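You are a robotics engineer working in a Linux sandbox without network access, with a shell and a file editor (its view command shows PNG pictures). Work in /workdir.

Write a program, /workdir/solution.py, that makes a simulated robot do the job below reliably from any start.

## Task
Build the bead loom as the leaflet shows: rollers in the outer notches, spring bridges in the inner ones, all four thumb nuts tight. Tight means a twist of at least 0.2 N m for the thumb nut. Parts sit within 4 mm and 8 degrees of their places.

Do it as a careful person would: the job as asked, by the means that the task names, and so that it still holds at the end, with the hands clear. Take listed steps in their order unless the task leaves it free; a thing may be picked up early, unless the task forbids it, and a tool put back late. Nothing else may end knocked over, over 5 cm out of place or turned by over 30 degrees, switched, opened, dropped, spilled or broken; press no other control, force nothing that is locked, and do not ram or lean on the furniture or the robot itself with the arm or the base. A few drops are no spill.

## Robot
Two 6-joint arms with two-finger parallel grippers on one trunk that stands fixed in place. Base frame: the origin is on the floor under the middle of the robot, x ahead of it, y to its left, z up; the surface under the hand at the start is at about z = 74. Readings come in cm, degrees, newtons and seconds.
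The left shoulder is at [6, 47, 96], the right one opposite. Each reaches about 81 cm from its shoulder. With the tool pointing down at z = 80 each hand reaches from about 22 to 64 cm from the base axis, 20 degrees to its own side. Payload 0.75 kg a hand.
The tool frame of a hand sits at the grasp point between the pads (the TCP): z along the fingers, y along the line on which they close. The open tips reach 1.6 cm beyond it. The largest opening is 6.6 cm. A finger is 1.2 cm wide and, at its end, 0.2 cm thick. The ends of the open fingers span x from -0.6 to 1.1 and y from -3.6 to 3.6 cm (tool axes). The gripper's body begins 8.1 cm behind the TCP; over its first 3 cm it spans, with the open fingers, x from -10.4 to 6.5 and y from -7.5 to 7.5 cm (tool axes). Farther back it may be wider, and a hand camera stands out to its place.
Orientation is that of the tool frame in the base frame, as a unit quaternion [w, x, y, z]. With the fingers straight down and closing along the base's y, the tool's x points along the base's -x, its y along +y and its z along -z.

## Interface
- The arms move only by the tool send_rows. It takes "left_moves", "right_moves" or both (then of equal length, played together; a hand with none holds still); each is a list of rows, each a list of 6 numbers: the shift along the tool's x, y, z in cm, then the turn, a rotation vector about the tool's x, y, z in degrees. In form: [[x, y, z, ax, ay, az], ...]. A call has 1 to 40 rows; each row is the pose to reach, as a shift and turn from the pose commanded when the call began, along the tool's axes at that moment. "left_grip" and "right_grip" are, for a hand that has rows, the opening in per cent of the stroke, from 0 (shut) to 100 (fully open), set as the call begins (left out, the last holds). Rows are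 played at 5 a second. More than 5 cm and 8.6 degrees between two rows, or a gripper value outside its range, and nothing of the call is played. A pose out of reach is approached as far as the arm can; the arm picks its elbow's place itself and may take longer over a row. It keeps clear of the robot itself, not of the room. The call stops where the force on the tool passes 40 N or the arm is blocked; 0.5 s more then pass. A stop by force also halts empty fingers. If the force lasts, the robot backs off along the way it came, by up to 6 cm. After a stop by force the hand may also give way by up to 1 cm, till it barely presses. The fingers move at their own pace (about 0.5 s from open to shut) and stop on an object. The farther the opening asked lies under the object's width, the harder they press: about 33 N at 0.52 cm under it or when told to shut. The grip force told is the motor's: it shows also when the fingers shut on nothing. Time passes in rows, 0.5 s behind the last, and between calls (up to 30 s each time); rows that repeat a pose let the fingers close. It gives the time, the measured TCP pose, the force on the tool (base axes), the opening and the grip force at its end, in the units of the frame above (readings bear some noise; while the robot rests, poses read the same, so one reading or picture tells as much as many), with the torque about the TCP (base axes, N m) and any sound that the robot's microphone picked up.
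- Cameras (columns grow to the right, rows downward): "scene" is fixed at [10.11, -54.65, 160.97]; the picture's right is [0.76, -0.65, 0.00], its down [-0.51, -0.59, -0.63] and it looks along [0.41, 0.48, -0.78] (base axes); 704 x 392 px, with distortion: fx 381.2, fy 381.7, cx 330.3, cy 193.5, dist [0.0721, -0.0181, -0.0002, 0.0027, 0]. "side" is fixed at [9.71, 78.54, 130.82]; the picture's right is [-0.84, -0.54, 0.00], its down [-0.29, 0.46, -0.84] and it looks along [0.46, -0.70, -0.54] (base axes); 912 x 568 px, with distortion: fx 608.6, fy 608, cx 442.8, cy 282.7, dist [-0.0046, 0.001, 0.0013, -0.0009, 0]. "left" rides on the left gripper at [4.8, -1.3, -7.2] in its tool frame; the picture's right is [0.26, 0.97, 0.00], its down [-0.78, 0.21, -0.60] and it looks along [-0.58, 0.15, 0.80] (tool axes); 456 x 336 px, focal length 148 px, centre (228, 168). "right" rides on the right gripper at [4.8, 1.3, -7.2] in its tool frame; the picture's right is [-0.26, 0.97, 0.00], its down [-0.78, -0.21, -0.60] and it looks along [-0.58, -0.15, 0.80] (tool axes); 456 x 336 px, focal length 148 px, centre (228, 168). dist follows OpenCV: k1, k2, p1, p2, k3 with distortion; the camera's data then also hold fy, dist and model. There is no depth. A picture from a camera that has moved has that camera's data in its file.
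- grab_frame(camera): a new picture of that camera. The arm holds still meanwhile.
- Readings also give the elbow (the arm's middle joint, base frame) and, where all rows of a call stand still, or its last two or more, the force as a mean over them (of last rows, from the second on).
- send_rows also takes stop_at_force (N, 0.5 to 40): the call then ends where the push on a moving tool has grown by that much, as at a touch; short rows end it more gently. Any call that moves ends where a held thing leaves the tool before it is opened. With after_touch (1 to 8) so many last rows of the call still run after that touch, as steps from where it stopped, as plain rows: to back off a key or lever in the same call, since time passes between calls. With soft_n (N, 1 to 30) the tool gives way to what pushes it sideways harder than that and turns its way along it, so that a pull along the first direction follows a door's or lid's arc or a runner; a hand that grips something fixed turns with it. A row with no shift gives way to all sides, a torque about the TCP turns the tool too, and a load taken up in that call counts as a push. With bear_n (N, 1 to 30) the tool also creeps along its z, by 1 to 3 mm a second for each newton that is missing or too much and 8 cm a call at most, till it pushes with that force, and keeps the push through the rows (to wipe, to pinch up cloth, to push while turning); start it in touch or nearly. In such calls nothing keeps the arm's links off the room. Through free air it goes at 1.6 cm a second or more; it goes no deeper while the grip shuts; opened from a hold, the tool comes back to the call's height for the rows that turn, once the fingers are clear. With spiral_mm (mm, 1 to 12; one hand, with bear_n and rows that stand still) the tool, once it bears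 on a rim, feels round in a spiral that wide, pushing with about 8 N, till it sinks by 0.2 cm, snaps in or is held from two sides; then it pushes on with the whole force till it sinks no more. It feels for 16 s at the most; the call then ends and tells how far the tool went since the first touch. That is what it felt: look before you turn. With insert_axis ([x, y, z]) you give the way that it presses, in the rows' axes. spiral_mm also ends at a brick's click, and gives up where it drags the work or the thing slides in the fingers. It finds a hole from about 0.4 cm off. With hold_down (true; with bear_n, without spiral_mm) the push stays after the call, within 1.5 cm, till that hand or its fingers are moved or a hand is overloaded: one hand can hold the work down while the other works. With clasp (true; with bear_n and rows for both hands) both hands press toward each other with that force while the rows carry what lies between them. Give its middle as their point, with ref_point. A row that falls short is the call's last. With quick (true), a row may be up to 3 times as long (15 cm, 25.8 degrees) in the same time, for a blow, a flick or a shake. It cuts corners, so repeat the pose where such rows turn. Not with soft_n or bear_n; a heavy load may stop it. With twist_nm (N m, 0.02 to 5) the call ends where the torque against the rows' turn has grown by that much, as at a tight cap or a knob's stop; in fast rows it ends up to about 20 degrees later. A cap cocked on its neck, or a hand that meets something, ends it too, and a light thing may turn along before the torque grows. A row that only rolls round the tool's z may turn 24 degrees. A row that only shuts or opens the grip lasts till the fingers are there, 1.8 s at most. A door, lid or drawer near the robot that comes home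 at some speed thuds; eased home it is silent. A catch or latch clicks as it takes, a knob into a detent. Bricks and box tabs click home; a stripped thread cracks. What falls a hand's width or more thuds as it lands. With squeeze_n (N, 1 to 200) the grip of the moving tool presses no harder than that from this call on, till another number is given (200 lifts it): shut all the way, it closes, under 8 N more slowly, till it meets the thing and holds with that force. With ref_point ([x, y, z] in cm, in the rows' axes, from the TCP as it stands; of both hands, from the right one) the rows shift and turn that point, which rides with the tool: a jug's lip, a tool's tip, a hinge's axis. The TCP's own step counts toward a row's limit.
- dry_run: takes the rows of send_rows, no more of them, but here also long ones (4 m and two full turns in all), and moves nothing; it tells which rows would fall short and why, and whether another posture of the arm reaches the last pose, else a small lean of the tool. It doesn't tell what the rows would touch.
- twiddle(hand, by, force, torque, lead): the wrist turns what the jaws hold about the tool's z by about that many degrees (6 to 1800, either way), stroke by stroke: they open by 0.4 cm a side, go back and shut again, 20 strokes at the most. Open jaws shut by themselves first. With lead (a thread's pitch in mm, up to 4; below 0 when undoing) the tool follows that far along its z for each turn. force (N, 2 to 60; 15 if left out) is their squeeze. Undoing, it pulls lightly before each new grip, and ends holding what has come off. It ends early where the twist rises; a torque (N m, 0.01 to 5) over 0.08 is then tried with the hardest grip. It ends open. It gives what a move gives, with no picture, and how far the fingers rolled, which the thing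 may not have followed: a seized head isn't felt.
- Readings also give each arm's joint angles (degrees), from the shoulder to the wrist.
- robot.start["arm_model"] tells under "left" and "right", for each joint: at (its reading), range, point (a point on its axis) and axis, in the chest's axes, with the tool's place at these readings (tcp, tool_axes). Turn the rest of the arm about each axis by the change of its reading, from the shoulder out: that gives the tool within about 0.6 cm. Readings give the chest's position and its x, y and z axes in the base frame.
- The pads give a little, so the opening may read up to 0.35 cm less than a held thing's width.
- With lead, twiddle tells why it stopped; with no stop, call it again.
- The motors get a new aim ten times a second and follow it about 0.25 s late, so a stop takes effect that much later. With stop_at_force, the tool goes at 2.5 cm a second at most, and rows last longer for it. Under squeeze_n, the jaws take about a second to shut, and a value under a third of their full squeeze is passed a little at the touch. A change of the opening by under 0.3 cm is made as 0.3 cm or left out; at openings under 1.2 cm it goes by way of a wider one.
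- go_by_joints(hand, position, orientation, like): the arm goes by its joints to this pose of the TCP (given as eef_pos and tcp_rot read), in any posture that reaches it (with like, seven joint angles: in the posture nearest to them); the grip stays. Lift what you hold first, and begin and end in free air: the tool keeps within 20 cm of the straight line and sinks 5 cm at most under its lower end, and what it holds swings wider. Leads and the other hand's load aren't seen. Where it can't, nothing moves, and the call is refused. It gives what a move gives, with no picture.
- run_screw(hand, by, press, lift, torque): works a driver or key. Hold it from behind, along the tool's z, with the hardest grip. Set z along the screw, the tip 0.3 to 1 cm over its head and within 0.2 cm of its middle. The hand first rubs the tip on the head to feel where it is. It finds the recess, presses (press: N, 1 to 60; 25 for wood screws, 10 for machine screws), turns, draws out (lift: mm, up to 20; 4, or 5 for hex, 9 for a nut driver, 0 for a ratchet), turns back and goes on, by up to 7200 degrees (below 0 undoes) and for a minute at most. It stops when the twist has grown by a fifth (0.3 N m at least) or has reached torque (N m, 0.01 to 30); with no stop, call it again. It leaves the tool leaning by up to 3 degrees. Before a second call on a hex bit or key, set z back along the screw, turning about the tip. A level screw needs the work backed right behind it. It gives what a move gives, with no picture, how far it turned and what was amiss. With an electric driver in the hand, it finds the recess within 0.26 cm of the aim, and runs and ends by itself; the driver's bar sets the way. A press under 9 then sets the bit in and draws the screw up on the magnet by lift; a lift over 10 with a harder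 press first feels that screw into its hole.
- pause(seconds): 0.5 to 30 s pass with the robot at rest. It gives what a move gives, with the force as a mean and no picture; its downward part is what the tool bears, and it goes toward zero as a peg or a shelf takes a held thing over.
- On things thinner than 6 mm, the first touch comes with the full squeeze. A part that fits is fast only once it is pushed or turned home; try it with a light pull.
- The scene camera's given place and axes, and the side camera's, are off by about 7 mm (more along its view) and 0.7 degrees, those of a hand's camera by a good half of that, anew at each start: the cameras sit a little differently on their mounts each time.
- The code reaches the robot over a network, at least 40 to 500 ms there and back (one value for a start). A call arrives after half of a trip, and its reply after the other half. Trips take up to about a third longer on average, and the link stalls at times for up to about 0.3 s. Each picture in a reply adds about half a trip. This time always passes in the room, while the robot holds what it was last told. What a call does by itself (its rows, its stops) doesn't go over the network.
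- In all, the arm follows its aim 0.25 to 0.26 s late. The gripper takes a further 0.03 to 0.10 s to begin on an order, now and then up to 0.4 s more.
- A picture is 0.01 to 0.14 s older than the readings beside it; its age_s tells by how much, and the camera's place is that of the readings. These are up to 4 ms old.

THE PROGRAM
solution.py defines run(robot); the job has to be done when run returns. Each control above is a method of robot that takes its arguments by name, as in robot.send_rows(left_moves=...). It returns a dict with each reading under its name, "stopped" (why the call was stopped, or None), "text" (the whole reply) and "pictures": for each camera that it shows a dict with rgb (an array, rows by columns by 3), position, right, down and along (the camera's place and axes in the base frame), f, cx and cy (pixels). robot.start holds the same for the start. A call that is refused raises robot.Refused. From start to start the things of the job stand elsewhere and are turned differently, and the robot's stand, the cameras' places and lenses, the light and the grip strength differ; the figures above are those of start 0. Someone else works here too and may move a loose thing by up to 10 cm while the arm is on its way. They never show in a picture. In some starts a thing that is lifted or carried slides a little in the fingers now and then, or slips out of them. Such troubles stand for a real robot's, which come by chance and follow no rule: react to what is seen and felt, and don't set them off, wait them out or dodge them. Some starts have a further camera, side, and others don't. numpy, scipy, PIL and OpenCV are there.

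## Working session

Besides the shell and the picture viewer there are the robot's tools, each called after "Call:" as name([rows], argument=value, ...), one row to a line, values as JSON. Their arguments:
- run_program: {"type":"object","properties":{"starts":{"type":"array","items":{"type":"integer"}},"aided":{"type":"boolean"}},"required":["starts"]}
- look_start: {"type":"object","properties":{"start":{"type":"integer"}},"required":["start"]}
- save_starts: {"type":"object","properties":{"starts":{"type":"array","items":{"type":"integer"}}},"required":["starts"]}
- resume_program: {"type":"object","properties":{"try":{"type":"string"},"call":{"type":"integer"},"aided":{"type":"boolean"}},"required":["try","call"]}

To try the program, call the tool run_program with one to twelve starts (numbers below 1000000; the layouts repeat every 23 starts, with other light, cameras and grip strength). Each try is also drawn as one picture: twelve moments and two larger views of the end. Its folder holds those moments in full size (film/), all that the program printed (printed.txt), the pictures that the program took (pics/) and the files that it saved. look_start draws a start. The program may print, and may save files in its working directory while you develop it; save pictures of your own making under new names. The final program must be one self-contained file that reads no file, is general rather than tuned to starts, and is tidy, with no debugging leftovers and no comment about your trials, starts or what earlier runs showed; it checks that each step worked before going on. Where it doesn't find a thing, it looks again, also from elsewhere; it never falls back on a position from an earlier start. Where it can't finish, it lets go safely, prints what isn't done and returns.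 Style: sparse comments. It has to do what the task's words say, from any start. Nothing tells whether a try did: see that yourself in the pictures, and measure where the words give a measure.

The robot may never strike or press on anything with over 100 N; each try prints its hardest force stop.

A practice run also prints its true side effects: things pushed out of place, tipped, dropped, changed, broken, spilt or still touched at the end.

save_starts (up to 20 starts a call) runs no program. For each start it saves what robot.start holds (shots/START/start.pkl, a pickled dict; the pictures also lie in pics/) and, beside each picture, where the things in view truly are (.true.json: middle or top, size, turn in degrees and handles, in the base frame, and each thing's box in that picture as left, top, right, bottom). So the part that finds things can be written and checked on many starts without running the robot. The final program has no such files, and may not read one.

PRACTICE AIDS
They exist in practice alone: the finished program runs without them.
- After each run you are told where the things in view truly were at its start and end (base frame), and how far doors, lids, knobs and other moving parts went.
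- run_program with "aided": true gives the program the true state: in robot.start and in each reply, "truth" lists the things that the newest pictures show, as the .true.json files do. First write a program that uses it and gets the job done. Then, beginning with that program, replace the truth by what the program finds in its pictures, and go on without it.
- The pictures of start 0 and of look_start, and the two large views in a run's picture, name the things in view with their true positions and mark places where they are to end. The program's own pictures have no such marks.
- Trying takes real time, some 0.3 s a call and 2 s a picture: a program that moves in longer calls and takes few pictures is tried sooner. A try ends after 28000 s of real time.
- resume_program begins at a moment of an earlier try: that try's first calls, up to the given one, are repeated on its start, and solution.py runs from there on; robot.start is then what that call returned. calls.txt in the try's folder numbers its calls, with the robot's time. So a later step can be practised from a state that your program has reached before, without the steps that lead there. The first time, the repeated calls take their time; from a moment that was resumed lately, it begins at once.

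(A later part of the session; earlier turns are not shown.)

View /workdir/view/a.png

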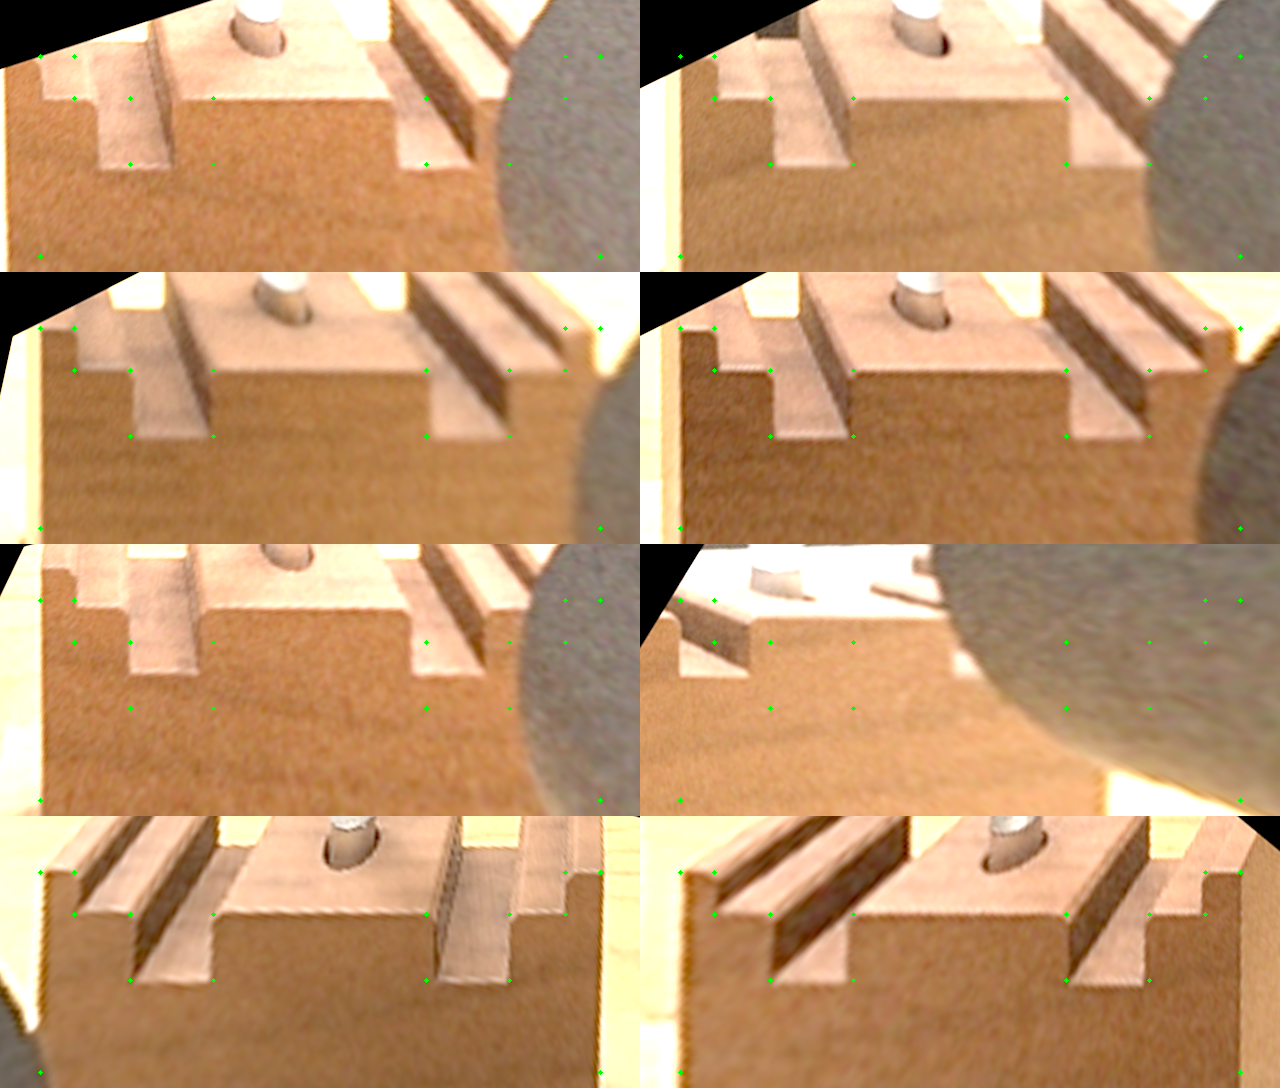

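```bash
cd /workdir && ls && wc -l src/*.py exp/*.py
```

```text
build.sh
data
exp
nets
pics
runs
shots
solution.py
src
start0
tools
view
   73 src/a_math.py
  120 src/b_shapes.py
   78 src/c_arm.py
   56 src/d_net.py
  278 src/e_fit.py
  246 src/f_scene.py
  130 src/g_plan.py
  147 src/h_motion.py
  183 src/i_job.py
  216 src/j_build.py
   64 src/k_seat.py
   45 exp/arm0.py
   43 exp/collect.py
  100 exp/dev.py
   41 exp/e1.py
   54 exp/e2.py
   54 exp/e3.py
   15 exp/fric.py
   18 exp/servo.py
   13 exp/servo2.py
 1974 total
```

```bash
cd /workdir && cat src/a_math.py src/b_shapes.py src/c_arm.py
```

```text
import base64
import functools
import itertools
import zlib

import cv2
import numpy as np
from scipy import ndimage
from scipy.spatial.distance import cdist
from scipy.spatial.transform import Rotation

X, Y, Z = np.eye(3)


def unit(v):
    return v / (np.linalg.norm(v, axis=-1, keepdims=True) + 1e-12)


def rot(v):
    """Rotation matrix of a rotation vector in degrees."""
    return cv2.Rodrigues(np.radians(np.asarray(v, float)))[0]


def rotvec(R):
    return np.degrees(Rotation.from_matrix(R[:3, :3]).as_rotvec())


def pose(p=(0, 0, 0), R=None):
    T = np.eye(4)
    T[:3, 3] = p
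    if R is not None:
        T[:3, :3] = R
    return T


def inv(T):
    return pose(-T[:3, :3].T @ T[:3, 3], T[:3, :3].T)


def apply(T, P):
    return np.asarray(P, float) @ T[:3, :3].T + T[:3, 3]


def shifted(T, d):
    return pose(T[:3, 3] + d, T[:3, :3])


def frame(y, z):
    """Axes with exactly this z and with y as near to the given one as can be."""
    z = unit(np.asarray(z, float))
    x = unit(np.cross(y, z))
    return np.column_stack([x, np.cross(z, x), z])


def angle(a, b):
    return np.degrees(np.arctan2(np.linalg.norm(np.cross(a, b)), np.dot(a, b)))


def gap(A, B):
    return np.linalg.norm(A[:3, 3] - B[:3, 3]), np.linalg.norm(rotvec(A[:3, :3].T @ B[:3, :3]))


def heading(deg):
    return np.array([np.cos(np.radians(deg)), np.sin(np.radians(deg)), 0.0])


def downward(yaw):
    """Tool axes with the fingers down and the camera looking along this heading."""
    return frame(heading(yaw + 90), -Z)


def grid(*spans):
    return np.stack(np.meshgrid(*spans, indexing='ij'), -1)


# ---------------------------------------------------------------- shapes (cm)

class Shape:
    """A union of boxes (low, high) and rods (axis, centre, radius, half length), with the edges that show."""

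    def __init__(self, boxes=(), rods=(), holes=(), step=0.25):
        self.boxes = np.array(boxes, float).reshape(-1, 2, 3)
        self.rods = [(a, np.array(c, float), r, h) for a, c, r, h in rods]
        self.step = step
        edges = [self.creases()] if len(boxes) else []
        for a, c, r, h in self.rods:
            edges += [self.ring(a, c + s * h * np.eye(3)[a], r) for s in (-1, 1)]
        edges += [self.ring(2, np.array(c, float), r) for c, r in holes]
        self.edges = np.vstack(edges)
        self.low, self.high = self.edges[:, :3].min(0), self.edges[:, :3].max(0)
        self.middle = (self.low + self.high) / 2
        self.radius = np.linalg.norm(self.high - self.low) / 2
        self.pieces = [grid(*box.T).reshape(-1, 3) for box in self.boxes]
        self.pieces += [np.vstack([self.ring(a, c + s * h * np.eye(3)[a], r)[:, :3] for s in (-1, 1)])
                        for a, c, r, h in self.rods]
        self.corners = np.vstack(self.pieces)
        P = np.random.default_rng(0).uniform(self.low, self.high, (600, 3))
        self.filling = P[self.distance(P) < 0][:120]

    def along(self, a, b):
        n = max(1, round(np.linalg.norm(b - a) / self.step))
        return np.hstack([a + np.outer((np.arange(n) + 0.5) / n, b - a), np.tile((b - a) / n, (n, 1))])

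    def ring(self, axis, centre, radius):
        n = max(10, round(2 * np.pi * radius / self.step))
        t = np.arange(n)[:, None] * 2 * np.pi / n
        u, v = np.eye(3)[axis - 2], np.eye(3)[axis - 1]
        return np.hstack([centre + radius * (np.cos(t) * u + np.sin(t) * v),
                          2 * np.pi * radius / n * (np.cos(t) * v - np.sin(t) * u)])

    def creases(self):
        cuts = [np.unique(self.boxes[:, :, i].round(4)) for i in range(3)]
        out = []
        for a in range(3):
            u, v, w = np.eye(3)[[a - 2, a - 1, a]]
            probes = 0.01 * np.array([u + v, u - v, -u - v, v - u])
            for s, t, i in itertools.product(cuts[a - 2], cuts[a - 1], range(len(cuts[a]) - 1)):
                p, q = (s * u + t * v + c * w for c in cuts[a][i:i + 2])
                P = ((p + q) / 2 + probes)[:, None]
                if ((P > self.boxes[:, 0]) & (P < self.boxes[:, 1])).all(2).any(1).sum() % 2:
                    out.append(self.along(p, q))
        return np.vstack(out)

    def outline(self, eye):
        """Points and tangents of all edges, with the rods' contours as seen from the eye."""
        out = [self.edges]
        for a, c, r, h in self.rods:
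            w = np.eye(3)[a]
            v = (eye - c) * (1 - w)
            k = r / (np.linalg.norm(v) + 1e-9)
            for s in (-1, 1) if k < 1 else ():
                p = c + r * (k * unit(v) + s * np.sqrt(1 - k * k) * np.cross(w, unit(v)))
                out.append(self.along(p - h * w, p + h * w))
        return np.vstack(out)

    def hit(self, eye, D, shrink=0.0):
        """Where the rays eye + t D first enter the shape; inf where they miss it."""
        D = np.where(np.abs(D) < 1e-9, 1e-9, D)
        best = np.full(len(D), np.inf)
        for low, high in self.boxes:
            a, b = (low + shrink - eye) / D, (high - shrink - eye) / D
            t0, t1 = np.minimum(a, b).max(1), np.maximum(a, b).min(1)
            best = np.where((t0 < t1) & (t0 > 0), np.minimum(best, t0), best)
        for k, c, r, h in self.rods:
            e, flat = eye - c, 1 - np.eye(3)[k]
            A, B = (D * D) @ flat, D @ (e * flat)
            root = np.sqrt(np.maximum(B * B - A * (e * e @ flat - (r - shrink) ** 2), 0))
            a, b = (shrink - h - e[k]) / D[:, k], (h - shrink - e[k]) / D[:, k]
            t0 = np.maximum((-B - root) / A, np.minimum(a, b))
            t1 = np.minimum((root - B) / A, np.maximum(a, b))
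            best = np.where((t0 < t1) & (t0 > 0), np.minimum(best, t0), best)
        return best

    def distance(self, P):
        """Signed distance of points from the surface."""
        q = [np.maximum(low - P, P - high) for low, high in self.boxes]
        for k, c, r, h in self.rods:
            e = P - c
            q.append(np.stack([np.hypot(e[:, k - 1], e[:, k - 2]) - r, np.abs(e[:, k]) - h,
                               np.full(len(P), -9.0)], 1))
        q = np.array(q)
        return (np.linalg.norm(np.maximum(q, 0), axis=2) + np.minimum(q.max(2), 0)).min(0)


def block(x, y, z):
    """A box from three spans; a single number is a half width."""
    return np.array([(-s, s) if np.isscalar(s) else sorted(s) for s in (x, y, z)]).T


TABLE, MAT = 74.0, 0.8
STUD_X, STUD_Y, STUD_TOP, PLATE, POCKET = 10.0, 4.8, 8.9, 1.95, 1.5
NOTCH_X, NOTCH_Z, SEAT_Z = 1.85, 4.15, 4.97
SIGNS = (-1, 1)

SHAPES = {
    'base': Shape(
        [block(14.5, 6.7, (0, POCKET)), block(14.5, STUD_Y - 1.0, (0, PLATE)), block(STUD_X - 3.6, 6.7, (0, PLATE))]
        + [block(14.5, (s * (STUD_Y + 1.0), s * 6.7), (0, PLATE)) for s in SIGNS]
        + [block((s * (STUD_X + 3.6), s * 14.5), 6.7, (0, PLATE)) for s in SIGNS],
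        [(2, (s * STUD_X, t * STUD_Y, (STUD_TOP + POCKET) / 2), 0.25, (STUD_TOP - POCKET) / 2)
         for s in SIGNS for t in SIGNS], step=0.45),
    'mat': Shape([block(11.8, 10.3, (0, 0.5)), block(11.4, 10.1, (0, MAT))], step=0.7),
    'cheek': Shape(
        [block(3.5, 0.9, (0, NOTCH_Z)), block(NOTCH_X - 0.52, 0.9, (0, SEAT_Z))]
        + [block((s * (NOTCH_X + 0.52), s * 3.5), 0.9, (0, SEAT_Z)) for s in SIGNS]
        + [block((s * 3.07, s * 3.5), 0.9, (0, 5.5)) for s in SIGNS],
        holes=[((0, 0, SEAT_Z), 0.34), ((0, 0, 0), 0.34)]),
    'roller': Shape(rods=[(0, (0, 0, 0), 1.1, 3.7), (0, (0, 0, 0), 0.39, 6.0)]),
    'bridge': Shape([block(3.7, 0.6, (0, 2.4)), block(5.8, 0.4, (0, 0.8))], [(0, (0, 0, 2.57), 0.33, 3.15)]),
    'bar': Shape([block(2.9, 0.9, (0, 1.1))], holes=[((0, 0, 1.1), 0.34), ((0, 0, 0), 0.34)]),
    'nut': Shape(rods=[(2, (0, 0, 0.93), 1.25, 0.47), (2, (0, 0, 0.23), 0.7, 0.23)],
                 holes=[((0, 0, 1.4), 0.3), ((0, 0, 0), 0.3)], step=0.2),
}


# ---------------------------------------------------------------- arm geometry

TIP = np.array([0.34, 0.0, 1.6])
OPEN = 6.6


def finger(opening, side, lengths):
    """Corners of one finger's cross-sections at these distances from its end."""
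    return np.array([[x, side * (opening / 2 + y), TIP[2] - s] for s in lengths
                     for x, y in ((-0.146 - 0.353 * s, 0.096 * s), (0.828 + 0.204 * s, 0.096 * s),
                                  (0.828 + 0.204 * s, 0.16 + 0.42 * s), (-0.146 - 0.353 * s, 0.16 + 0.42 * s))])


class Chain:
    """An arm's kinematics, and the slack between the pose that it reads and its true one."""

    FLANGE = np.column_stack([-Z, Y, X])
    LIMITS = np.array([[-100, -100, 20, -100, 12, -168], [170, 100, 150, 100, 118, 168]])
    # joint offsets, sag of three joints, shoulder place, tool shift and lean
    SLACK = np.array([1.5, 1.5, 2.0, 3.5, 3.5, 3.5, 0.4, 0.4, 0.6, 0.3, 0.3, 0.5, 0.08, 0.08, 0.15, 0.2, 0.2])

    def __init__(self, start, name):
        model = start['arm_model'][name]
        P = np.array(model['point'])
        self.name, self.side = name, 1 if name == 'left' else -1
        self.shoulder = P[1] + start['chest position']
        self.links = [np.linalg.norm(v) for v in (P[3] - P[1], P[5] - P[3], model['tcp'] - P[5])]
        self.slack = np.zeros(len(self.SLACK))
        self.mount = None

    def joints(self, T):
        """The six joint angles for a pose, or for each of an array of poses."""
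        a, b, c = self.links
        w = T[..., :3, 3] - c * T[..., :3, 2] - self.shoulder
        d = np.linalg.norm(w, axis=-1, keepdims=True)
        waist = np.arctan2(w[..., 1:2], w[..., :1])
        lift = -np.arcsin(w[..., 2:] / d) - np.arccos(np.clip((d * d + a * a - b * b) / (2 * d * a), -1, 1))
        elbow = np.arccos(np.clip((d * d - a * a - b * b) / (2 * a * b), -1, 1))
        fore = np.cos(lift + elbow) * (np.cos(waist) * X + np.sin(waist) * Y) - np.sin(lift + elbow) * Z
        across = np.cos(waist) * Y - np.sin(waist) * X
        W = np.stack([fore, across, np.cross(fore, across)], -2) @ T[..., :3, :3] @ self.FLANGE.T
        wrist = [np.arctan2(W[..., 1, :1], -W[..., 2, :1]), np.arccos(np.clip(W[..., 0, :1], -1, 1)),
                 np.arctan2(W[..., 0, 1:2], W[..., 0, 2:])]
        return np.degrees(np.concatenate([waist, lift, elbow] + wrist, -1))

    def forward(self, q):
        upper = rot(Z * q[0]) @ rot(Y * q[1])
        fore = upper @ rot(Y * q[2])
        hand = fore @ rot(X * q[3]) @ rot(Y * q[4]) @ rot(X * q[5])
        return pose(self.shoulder + np.array([upper[:, 0], fore[:, 0], hand[:, 0]]).T @ self.links, hand @ self.FLANGE)

    def stretch(self, P):
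        """How far the wrist is from the shoulder when the tool points down at these points."""
        return np.linalg.norm(P + self.links[2] * Z - self.shoulder, axis=-1)

    def strain(self, T):
        """The cost of a true pose near the arm's limits; inf beyond them."""
        q = self.joints(T) - self.slack[:6]
        spare = np.minimum(q - self.LIMITS[0], self.LIMITS[1] - q)
        cost = 0.5 * np.maximum(15 - spare, 0).sum(-1) + 0.03 * (np.abs(q[..., 3]) + np.abs(q[..., 5]))
        return np.where(spare.min(-1) < 0, np.inf, cost)

    def true(self, reading, slack=None):
        s = self.slack if slack is None else slack
        q = self.joints(reading)
        upper, fore, hand = np.cos(np.radians([q[1], q[1] + q[2], q[1] + q[2] + q[4]]))
        q = q + s[:6] + [0, s[6] * 2 * (upper + fore - 1.6), s[7] * 3 * (fore - 0.9), 0, s[8] * hand, 0]
        return shifted(self.forward(q), s[9:12]) @ pose(s[12:15], rot([s[15], s[16], 0]))

    def aim(self, T):
        """The reading at which the tool truly is at T."""
        A = T
        for _ in range(3):
            B = self.true(A)
            A = pose(A[:3, 3] + T[:3, 3] - B[:3, 3], T[:3, :3] @ B[:3, :3].T @ A[:3, :3])
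        return A
```

```bash
cd /workdir && cat src/d_net.py src/e_fit.py
```

```text
# ---------------------------------------------------------------- telling what each pixel shows

CLASSES = ['other', 'table', 'mat', 'leaflet', 'base', 'cheek', 'roller', 'bridge', 'bar', 'nut', 'finger']
CLASS = {name: i for i, name in enumerate(CLASSES)}
# kernel size, channels in, channels out
LAYERS = [(3, 12, 24), (3, 24, 24), (1, 96, 32), (3, 32, 32), (1, 128, 40), (3, 40, 40), (1, 160, 40),
          (3, 40, 40), (3, 40, 40), (3, 40, 40), (1, 40, 40), (3, 40, 40), (1, 40, 32), (3, 32, 32),
          (1, 32, 24), (3, 24, 24), (1, 24, 4 * len(CLASSES))]


class Segmenter:
    """A small U-net that gives each class's probability at each pixel of a hand camera's picture."""

    def __init__(self, packed):
        data, self.layers = zlib.decompress(base64.b85decode(''.join(packed.split()))), []
        for k, m, n in LAYERS:
            scale, bias = np.frombuffer(data, np.float16, 2 * n).astype(np.float32).reshape(2, n)
            self.layers.append((np.frombuffer(data, np.int8, k * k * m * n, 4 * n).reshape(k, k, m, n) * scale, bias))
            data = data[4 * n + k * k * m * n:]

    def __call__(self, rgb):
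        layers = iter(self.layers)

        def convolve(x, stride=1):
            kernel, bias = next(layers)
            k, (h, w, _) = len(kernel), x.shape
            x = np.pad(x, [(k // 2 * stride,) * 2] * 2 + [(0, 0)])
            return sum(x[i * stride:, j * stride:][:h, :w] @ kernel[i, j] for i in range(k) for j in range(k)) + bias

        def layer(x, stride=1):
            return np.maximum(convolve(x, stride), 0)

        def fold(x):
            h, w, c = x.shape
            return x.reshape(h // 2, 2, w // 2, 2, c).swapaxes(1, 2).reshape(h // 2, w // 2, 4 * c)

        rows, columns, _ = rgb.shape
        x = np.log(np.pad(rgb, [(0, -rows % 16), (0, -columns % 16), (0, 0)], 'edge') + np.float32(12))
        grey = x.mean(2, keepdims=True)
        x, skips = 1.5 * (grey - 4.6) + 4 * (x - grey), []
        for _ in range(3):
            x = layer(fold(x))
            x = x + layer(x)
            skips.append(x)
        x = layer(fold(x))
        for stride in (1, 2, 4):
            x = x + layer(x, stride)
        for skip in skips[::-1]:
            x = skip + cv2.resize(convolve(x), skip.shape[1::-1], interpolation=cv2.INTER_LINEAR)
            x = x + layer(x)
        h, w, _ = x.shape
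        x = convolve(x).reshape(h, w, 2, 2, -1).transpose(4, 0, 2, 1, 3).reshape(-1, 2 * h, 2 * w)[:, :rows, :columns]
        x = np.exp(x - x.max(0))
        return x / x.sum(0)


# ---------------------------------------------------------------- fitting shapes to pictures

ORIGIN = np.array([45.0, 0.0, TABLE])
VIEW_PLAY = np.array([0.2, 0.2, 0.2, 0.5, 0.5, 0.4])


def screw(T, x, about=ORIGIN):
    R = rot(x[3:])
    return pose(about + R @ (T[:3, 3] - about) + x[:3], frame(*(R @ T[:3, 1:3]).T))


def lever(point):
    """Turns a small motion about ORIGIN into the same motion about this point."""
    A = np.eye(6)
    A[:3, 3:] = np.radians(np.cross(np.eye(3), point - ORIGIN)).T
    return A


def offset(A, B, point=(0, 0, 0)):
    """Shift (of a point that rides along) and turn that lead from pose A to pose B."""
    return np.r_[apply(B, point) - apply(A, point), rotvec(B[:3, :3] @ A[:3, :3].T)]


def sample(image, u):
    u = u.astype(np.float32)
    return cv2.remap(image, u[..., 0], u[..., 1], cv2.INTER_LINEAR, borderMode=cv2.BORDER_REPLICATE)


def best_peak(g, steps, liking):
    """Per row, the place and height of the best liked peak of g."""
    top = (g[:, 1:-1] >= g[:, :-2]) & (g[:, 1:-1] > g[:, 2:])
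    j = (top * liking[:, 1:-1]).argmax(1) + 1
    i = np.arange(len(j))
    a, b, c = g[i, j - 1], g[i, j], g[i, j + 1]
    fine = np.clip(0.5 * (a - c) / np.minimum(a - 2 * b + c, -1e-6), -0.5, 0.5)
    return steps[j] + fine * (steps[1] - steps[0]), b * top[i, j - 1]


class Body:
    """A thing with its pose T: in the room, or relative to the body or the arm that it is on."""

    def __init__(self, kind, T, on=None):
        self.kind, self.shape, self.T, self.on = kind, SHAPES[kind], T, on

    def carrier(self, view=None):
        if self.on is None:
            return np.eye(4)
        if isinstance(self.on, Body):
            return self.on.T
        return view.tool if view is not None and view.arm is self.on else self.on.tool()

    def pose(self, view=None):
        return self.carrier(view) @ self.T

    def centre(self):
        return apply(self.pose(), self.shape.middle)


class View:
    """A hand camera's picture, with what each pixel shows and the tool's pose as far as it is known."""

    def __init__(self, picture, arm, reading, opening, prob):
        self.arm, self.reading, self.opening, self.prob = arm, reading, opening, prob
        self.f, self.centre = picture['f'], np.array([picture['cx'], picture['cy']])
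        self.rgb = picture['rgb'].astype(np.float32)
        self.size = np.array(self.rgb.shape[1::-1])
        self.clear = cv2.erode(1 - prob[CLASS['finger']], np.ones((4, 4)))
        self.tool = arm.true(reading)

    def camera(self):
        return self.tool @ self.arm.mount

    def project(self, P, camera=None):
        Q = apply(inv(self.camera() if camera is None else camera), P)
        return self.f * Q[..., :2] / np.maximum(Q[..., 2:], 0.5) + self.centre, Q[..., 2]

    def inside(self, u, depth, margin=2):
        return (depth > 1.5) & (u >= margin).all(-1) & (u < self.size - 1 - margin).all(-1)

    def rays(self, u):
        return np.concatenate([(u - self.centre) / self.f, np.ones_like(u[..., :1])], -1) @ self.camera()[:3, :3].T

    def mask(self, body):
        out, T, C = np.zeros(self.size[::-1], np.uint8), body.pose(self), self.camera()
        for piece in body.shape.pieces:
            u, depth = self.project(apply(T, piece), C)
            if depth.min() > 1:
                cv2.fillConvexPoly(out, cv2.convexHull(np.round(u * 16).astype(np.int32)), 1, shift=4)
        return out

    def votes(self, kind, explained=()):
        """Per pixel, how much speaks for a part of this kind and how much against; what may hide it is neither."""
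        own = self.prob[CLASS[kind]]
        for body in explained:
            own = own * (1 - cv2.dilate(self.mask(body), np.ones((5, 5))))
        return own, self.prob[CLASS['table']:CLASS['base'] + 1].sum(0) + 0.5 * self.prob[CLASS['other']]

    def edges(self, body, others):
        """The body's visible edge points: place, pixel, normal, length in pixels, and whether on its outline."""
        C, T = self.camera(), body.pose(self)
        eye = apply(inv(T), C[:3, 3])
        E = body.shape.outline(eye)
        P = apply(T, E[:, :3])
        u, depth = self.project(P, C)
        keep = self.inside(u, depth)
        keep[keep] = body.shape.hit(eye, E[keep, :3] - eye, 0.03) > 1
        D = P - C[:3, 3]
        towards = unit(D)
        for other in others:
            if other is not body and keep.any():
                S = other.pose(self)
                near = np.linalg.norm(np.cross(towards, apply(S, other.shape.middle) - C[:3, 3]), axis=1)
                m = keep & (near < other.shape.radius)
                if m.any():
                    keep[m] = other.shape.hit(apply(inv(S), C[:3, 3]), D[m] @ S[:3, :3], 0.05) > 0.99
        E, P, u = E[keep], P[keep], u[keep]
        t = (self.project(P + 0.1 * E[:, 3:] @ T[:3, :3].T, C)[0] - u) * 10
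        n = unit(t[:, ::-1] * [1, -1])
        hits = np.isfinite(body.shape.hit(eye, self.rays(np.vstack([u + 0.6 * n, u - 0.6 * n])) @ T[:3, :3]))
        ahead, behind = hits.reshape(2, -1)
        n[ahead & ~behind] *= -1
        return P, u, n, np.linalg.norm(t, axis=1), ahead != behind

    def match(self, body, others, reach):
        """How far the picture's edges lie from the body's: rows of d(pixel)/d(motion), gaps, weights, lengths."""
        P, u, n, length, rim = self.edges(body, others)
        coarse = reach > 4
        if coarse:
            P, u, n, length, rim = P[rim], u[rim], n[rim], length[rim], rim[rim]
        if not len(P):
            return np.zeros((0, 6)), np.zeros(0), np.zeros(0), np.zeros(0)
        steps = np.arange(-reach - 1, reach + 1.01, 1.0 if coarse else 0.5)
        line = u[:, None] + steps[:, None] * n[:, None]
        clear = sample(self.clear, line)
        own = sample(self.prob[CLASS[body.kind]], line)
        g = np.maximum(own[:, :-2] - own[:, 2:], 0) * rim[:, None] * (1.0 if coarse else 0.4)
        if not coarse:
            beside = n[:, None, ::-1] * [1, -1]
            colour = sum(sample(self.rgb, line + k * beside) for k in (-1, 0, 1)) / 3
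            change = colour[:, 2:] - colour[:, :-2]
            change = change + 1.5 * (change - change.mean(2, keepdims=True))
            g = g + np.linalg.norm(change, axis=2) / (colour.mean((1, 2))[:, None] + 25)
        g = g * clear[:, 1:-1]
        d, height = best_peak(g, steps[1:-1], np.sqrt(np.minimum(g, 0.6)) * np.exp(-(steps[1:-1] / reach) ** 2 * 1.4))
        length = np.minimum(length, 4) / 3 * clear[:, len(steps) // 2]
        C = self.camera()
        Q = apply(inv(C), P)
        J = (n @ C[:3, :2].T - (n * Q[:, :2]).sum(1, keepdims=True) / Q[:, 2:] * C[:3, 2]) * self.f / Q[:, 2:]
        return np.hstack([J, np.radians(np.cross(P - ORIGIN, J))]), d, length * np.clip((height - 0.04) / 0.14, 0, 1), length

    def support(self, body, others):
        """How much of the body's visible edge length the picture bears out, and that length."""
        _, d, weight, length = self.match(body, others, 2)
        return weight @ np.exp(-d * d / 1.0), length.sum()


def adjust(views, bodies, priors, reaches, scene=None, play=1.0, calibrate=False):
    """Moves the views and the bodies in priors {body: (pose, spreads, axes)} till the bodies' edges fit the pictures.

    With play 0 the views stay; with calibrate the arms' slack is fitted too. Gives each free body's covariance.
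    """
    scene = bodies if scene is None else scene
    arms = list(dict.fromkeys(v.arm for v in views)) if calibrate else []
    slots, size = {}, 0
    for thing, n in [(b, 6) for b in priors] + [(v, 6) for v in views if play] + [(a, len(Chain.SLACK)) for a in arms]:
        slots[thing], size = np.arange(size, size + n), size + n
    for reach in reaches:
        H0, g0 = np.zeros((size, size)), np.zeros(size)

        def lean_on(index, A, error, spread):
            H0[np.ix_(index, index)] += A.T @ (A / spread[:, None] ** 2)
            g0[index] += A.T @ (error / spread ** 2)

        for body, (T, spread, axes) in priors.items():
            K = np.kron(np.eye(2), axes.T)
            now = body.pose(views[0])
            lean_on(slots[body], K @ lever(apply(now, body.shape.middle)),
                    K @ offset(now, body.carrier(views[0]) @ T, body.shape.middle), np.array(spread, float))
        for v in views if play else ():
            expected = v.arm.true(v.reading)
            index, A = slots[v], lever(apply(v.tool, -8 * Z))
            if calibrate:
                moved = [offset(expected, v.arm.true(v.reading, v.arm.slack + 0.01 * e), -8 * Z) * -100
                         for e in np.eye(len(Chain.SLACK))]
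                index, A = np.r_[index, slots[v.arm]], np.hstack([A, np.transpose(moved)])
            lean_on(index, A, offset(v.tool, expected, -8 * Z), VIEW_PLAY * play)
        for a in arms:
            lean_on(slots[a], np.eye(len(a.slack)), -a.slack, Chain.SLACK)

        terms = []
        for v, body in itertools.product(views, bodies):
            movers = [(body, 1), (body.on, 1), (v, -1)] if not isinstance(body.on, Chain) else [(body, 1)]
            movers = [(m, s) for m, s in movers if m in slots and not isinstance(m, Chain)]
            if movers:
                J, d, weight, _ = v.match(body, scene, reach)
                if weight.any():
                    terms.append((np.concatenate([slots[m] for m, _ in movers]),
                                  np.hstack([s * J for _, s in movers]), d, weight))
        x = np.zeros(size)
        for scale in (0.6, 0.35, 0.25):
            H, g = H0.copy(), g0.copy()
            for index, A, d, weight in terms:
                w = weight / (1 + ((d - A @ x[index]) / (scale * reach + 0.1)) ** 2) / (0.8 + 0.3 * reach) ** 2
                H[np.ix_(index, index)] += A.T @ (A * w[:, None])
                g[index] += A.T @ (w * d)
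            x = np.linalg.solve(H, g)
        moved = {b: inv(b.carrier(views[0])) @ screw(b.pose(views[0]), x[slots[b]]) for b in priors}
        for body, T in moved.items():
            body.T = T
        for v in views if play else ():
            v.tool = screw(v.tool, x[slots[v]])
        for a in arms:
            a.slack = a.slack + x[slots[a]]
    cover = np.linalg.inv(H)
    levers = {b: lever(apply(b.pose(views[0]), b.shape.middle)) for b in priors}
    return {b: A @ cover[np.ix_(slots[b], slots[b])] @ A.T for b, A in levers.items()}


def find_mount(views, given):
    """Where the camera truly sits on the hand, from the outlines of the fingers."""
    sides = [(0, 1), (1, 2), (2, 3), (3, 0), (0, 4), (1, 5), (2, 6), (3, 7)]

    def outline(v):
        ends = []
        for s in SIGNS:
            V = finger(v.opening, s, (0, 4.2))
            ring = cv2.convexHull(v.project(V, given)[0].astype(np.float32), returnPoints=False).ravel()
            ends += [V[[a, b]] for a, b in zip(ring, np.roll(ring, -1)) if (a, b) in sides or (b, a) in sides]
        P, D = [], []
        for a, b in ends:
            pixels = np.linalg.norm(np.diff(v.project(np.array([a, b]), given)[0], axis=0))
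            share = np.arange(2, pixels - 1.9, 2.0) / pixels
            P.append(a + np.outer(share, b - a))
            D.append(np.tile(b - a, (len(share), 1)))
        P, D = np.vstack(P), np.vstack(D)
        t = v.project(P + 0.01 * D, given)[0] - v.project(P, given)[0]
        return P, unit(t[:, ::-1] * [1, -1])

    def camera(x):
        return screw(given, x, given[:3, 3])

    marks = [(v, *outline(v)) for v in views]
    darks = [cv2.GaussianBlur(v.prob[CLASS['finger']], (0, 0), 1.5) for v in views[:3]]

    def contrast(shift):
        total = 0
        for (v, P, n), dark in zip(marks, darks):
            u = v.project(P, shifted(given, shift))[0]
            total += (sample(dark, (u - 3 * n)[None]) - sample(dark, (u + 3 * n)[None])).sum()
        return total

    across = np.arange(-1.0, 1.1, 0.25)
    x = np.r_[max((given[:3, :3] @ d for d in itertools.product(across, across, 2 * across)), key=contrast), 0, 0, 0]
    spread = np.array([0.5, 0.5, 0.6, 0.25, 0.25, 0.25])
    for reach in (6, 4, 3, 2, 2):
        H, g = np.diag(spread ** -2), -x / spread ** 2
        for v, P, n in marks:
            u = v.project(P, camera(x))[0]
            steps = np.arange(-reach - 1, reach + 1.01, 0.5)
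            grey = sample(v.rgb, u[:, None] + steps[:, None] * n[:, None]).mean(2)
            rise = grey[:, 2:] - grey[:, :-2]
            d, height = best_peak(rise, steps[1:-1], rise / (grey[:, :-2] + 30))
            A = np.transpose([((v.project(P, camera(x + 0.01 * e))[0] - u) * n).sum(1) * 100 for e in np.eye(6)])
            w = (height > 12) / (1 + (d / (0.3 * reach)) ** 2) / 4
            H, g = H + A.T @ (A * w[:, None]), g + A.T @ (w * d)
        x = x + np.linalg.solve(H, g)
    return camera(x)


def given_mount(picture, reading):
    return inv(reading) @ pose(picture['position'], frame(picture['down'], picture['along']))


def reading_of(state, name):
    w, x, y, z = state[name + '_tcp_rot']
    return pose(state[name + '_eef_pos'], Rotation.from_quat([x, y, z, w]).as_matrix())
```

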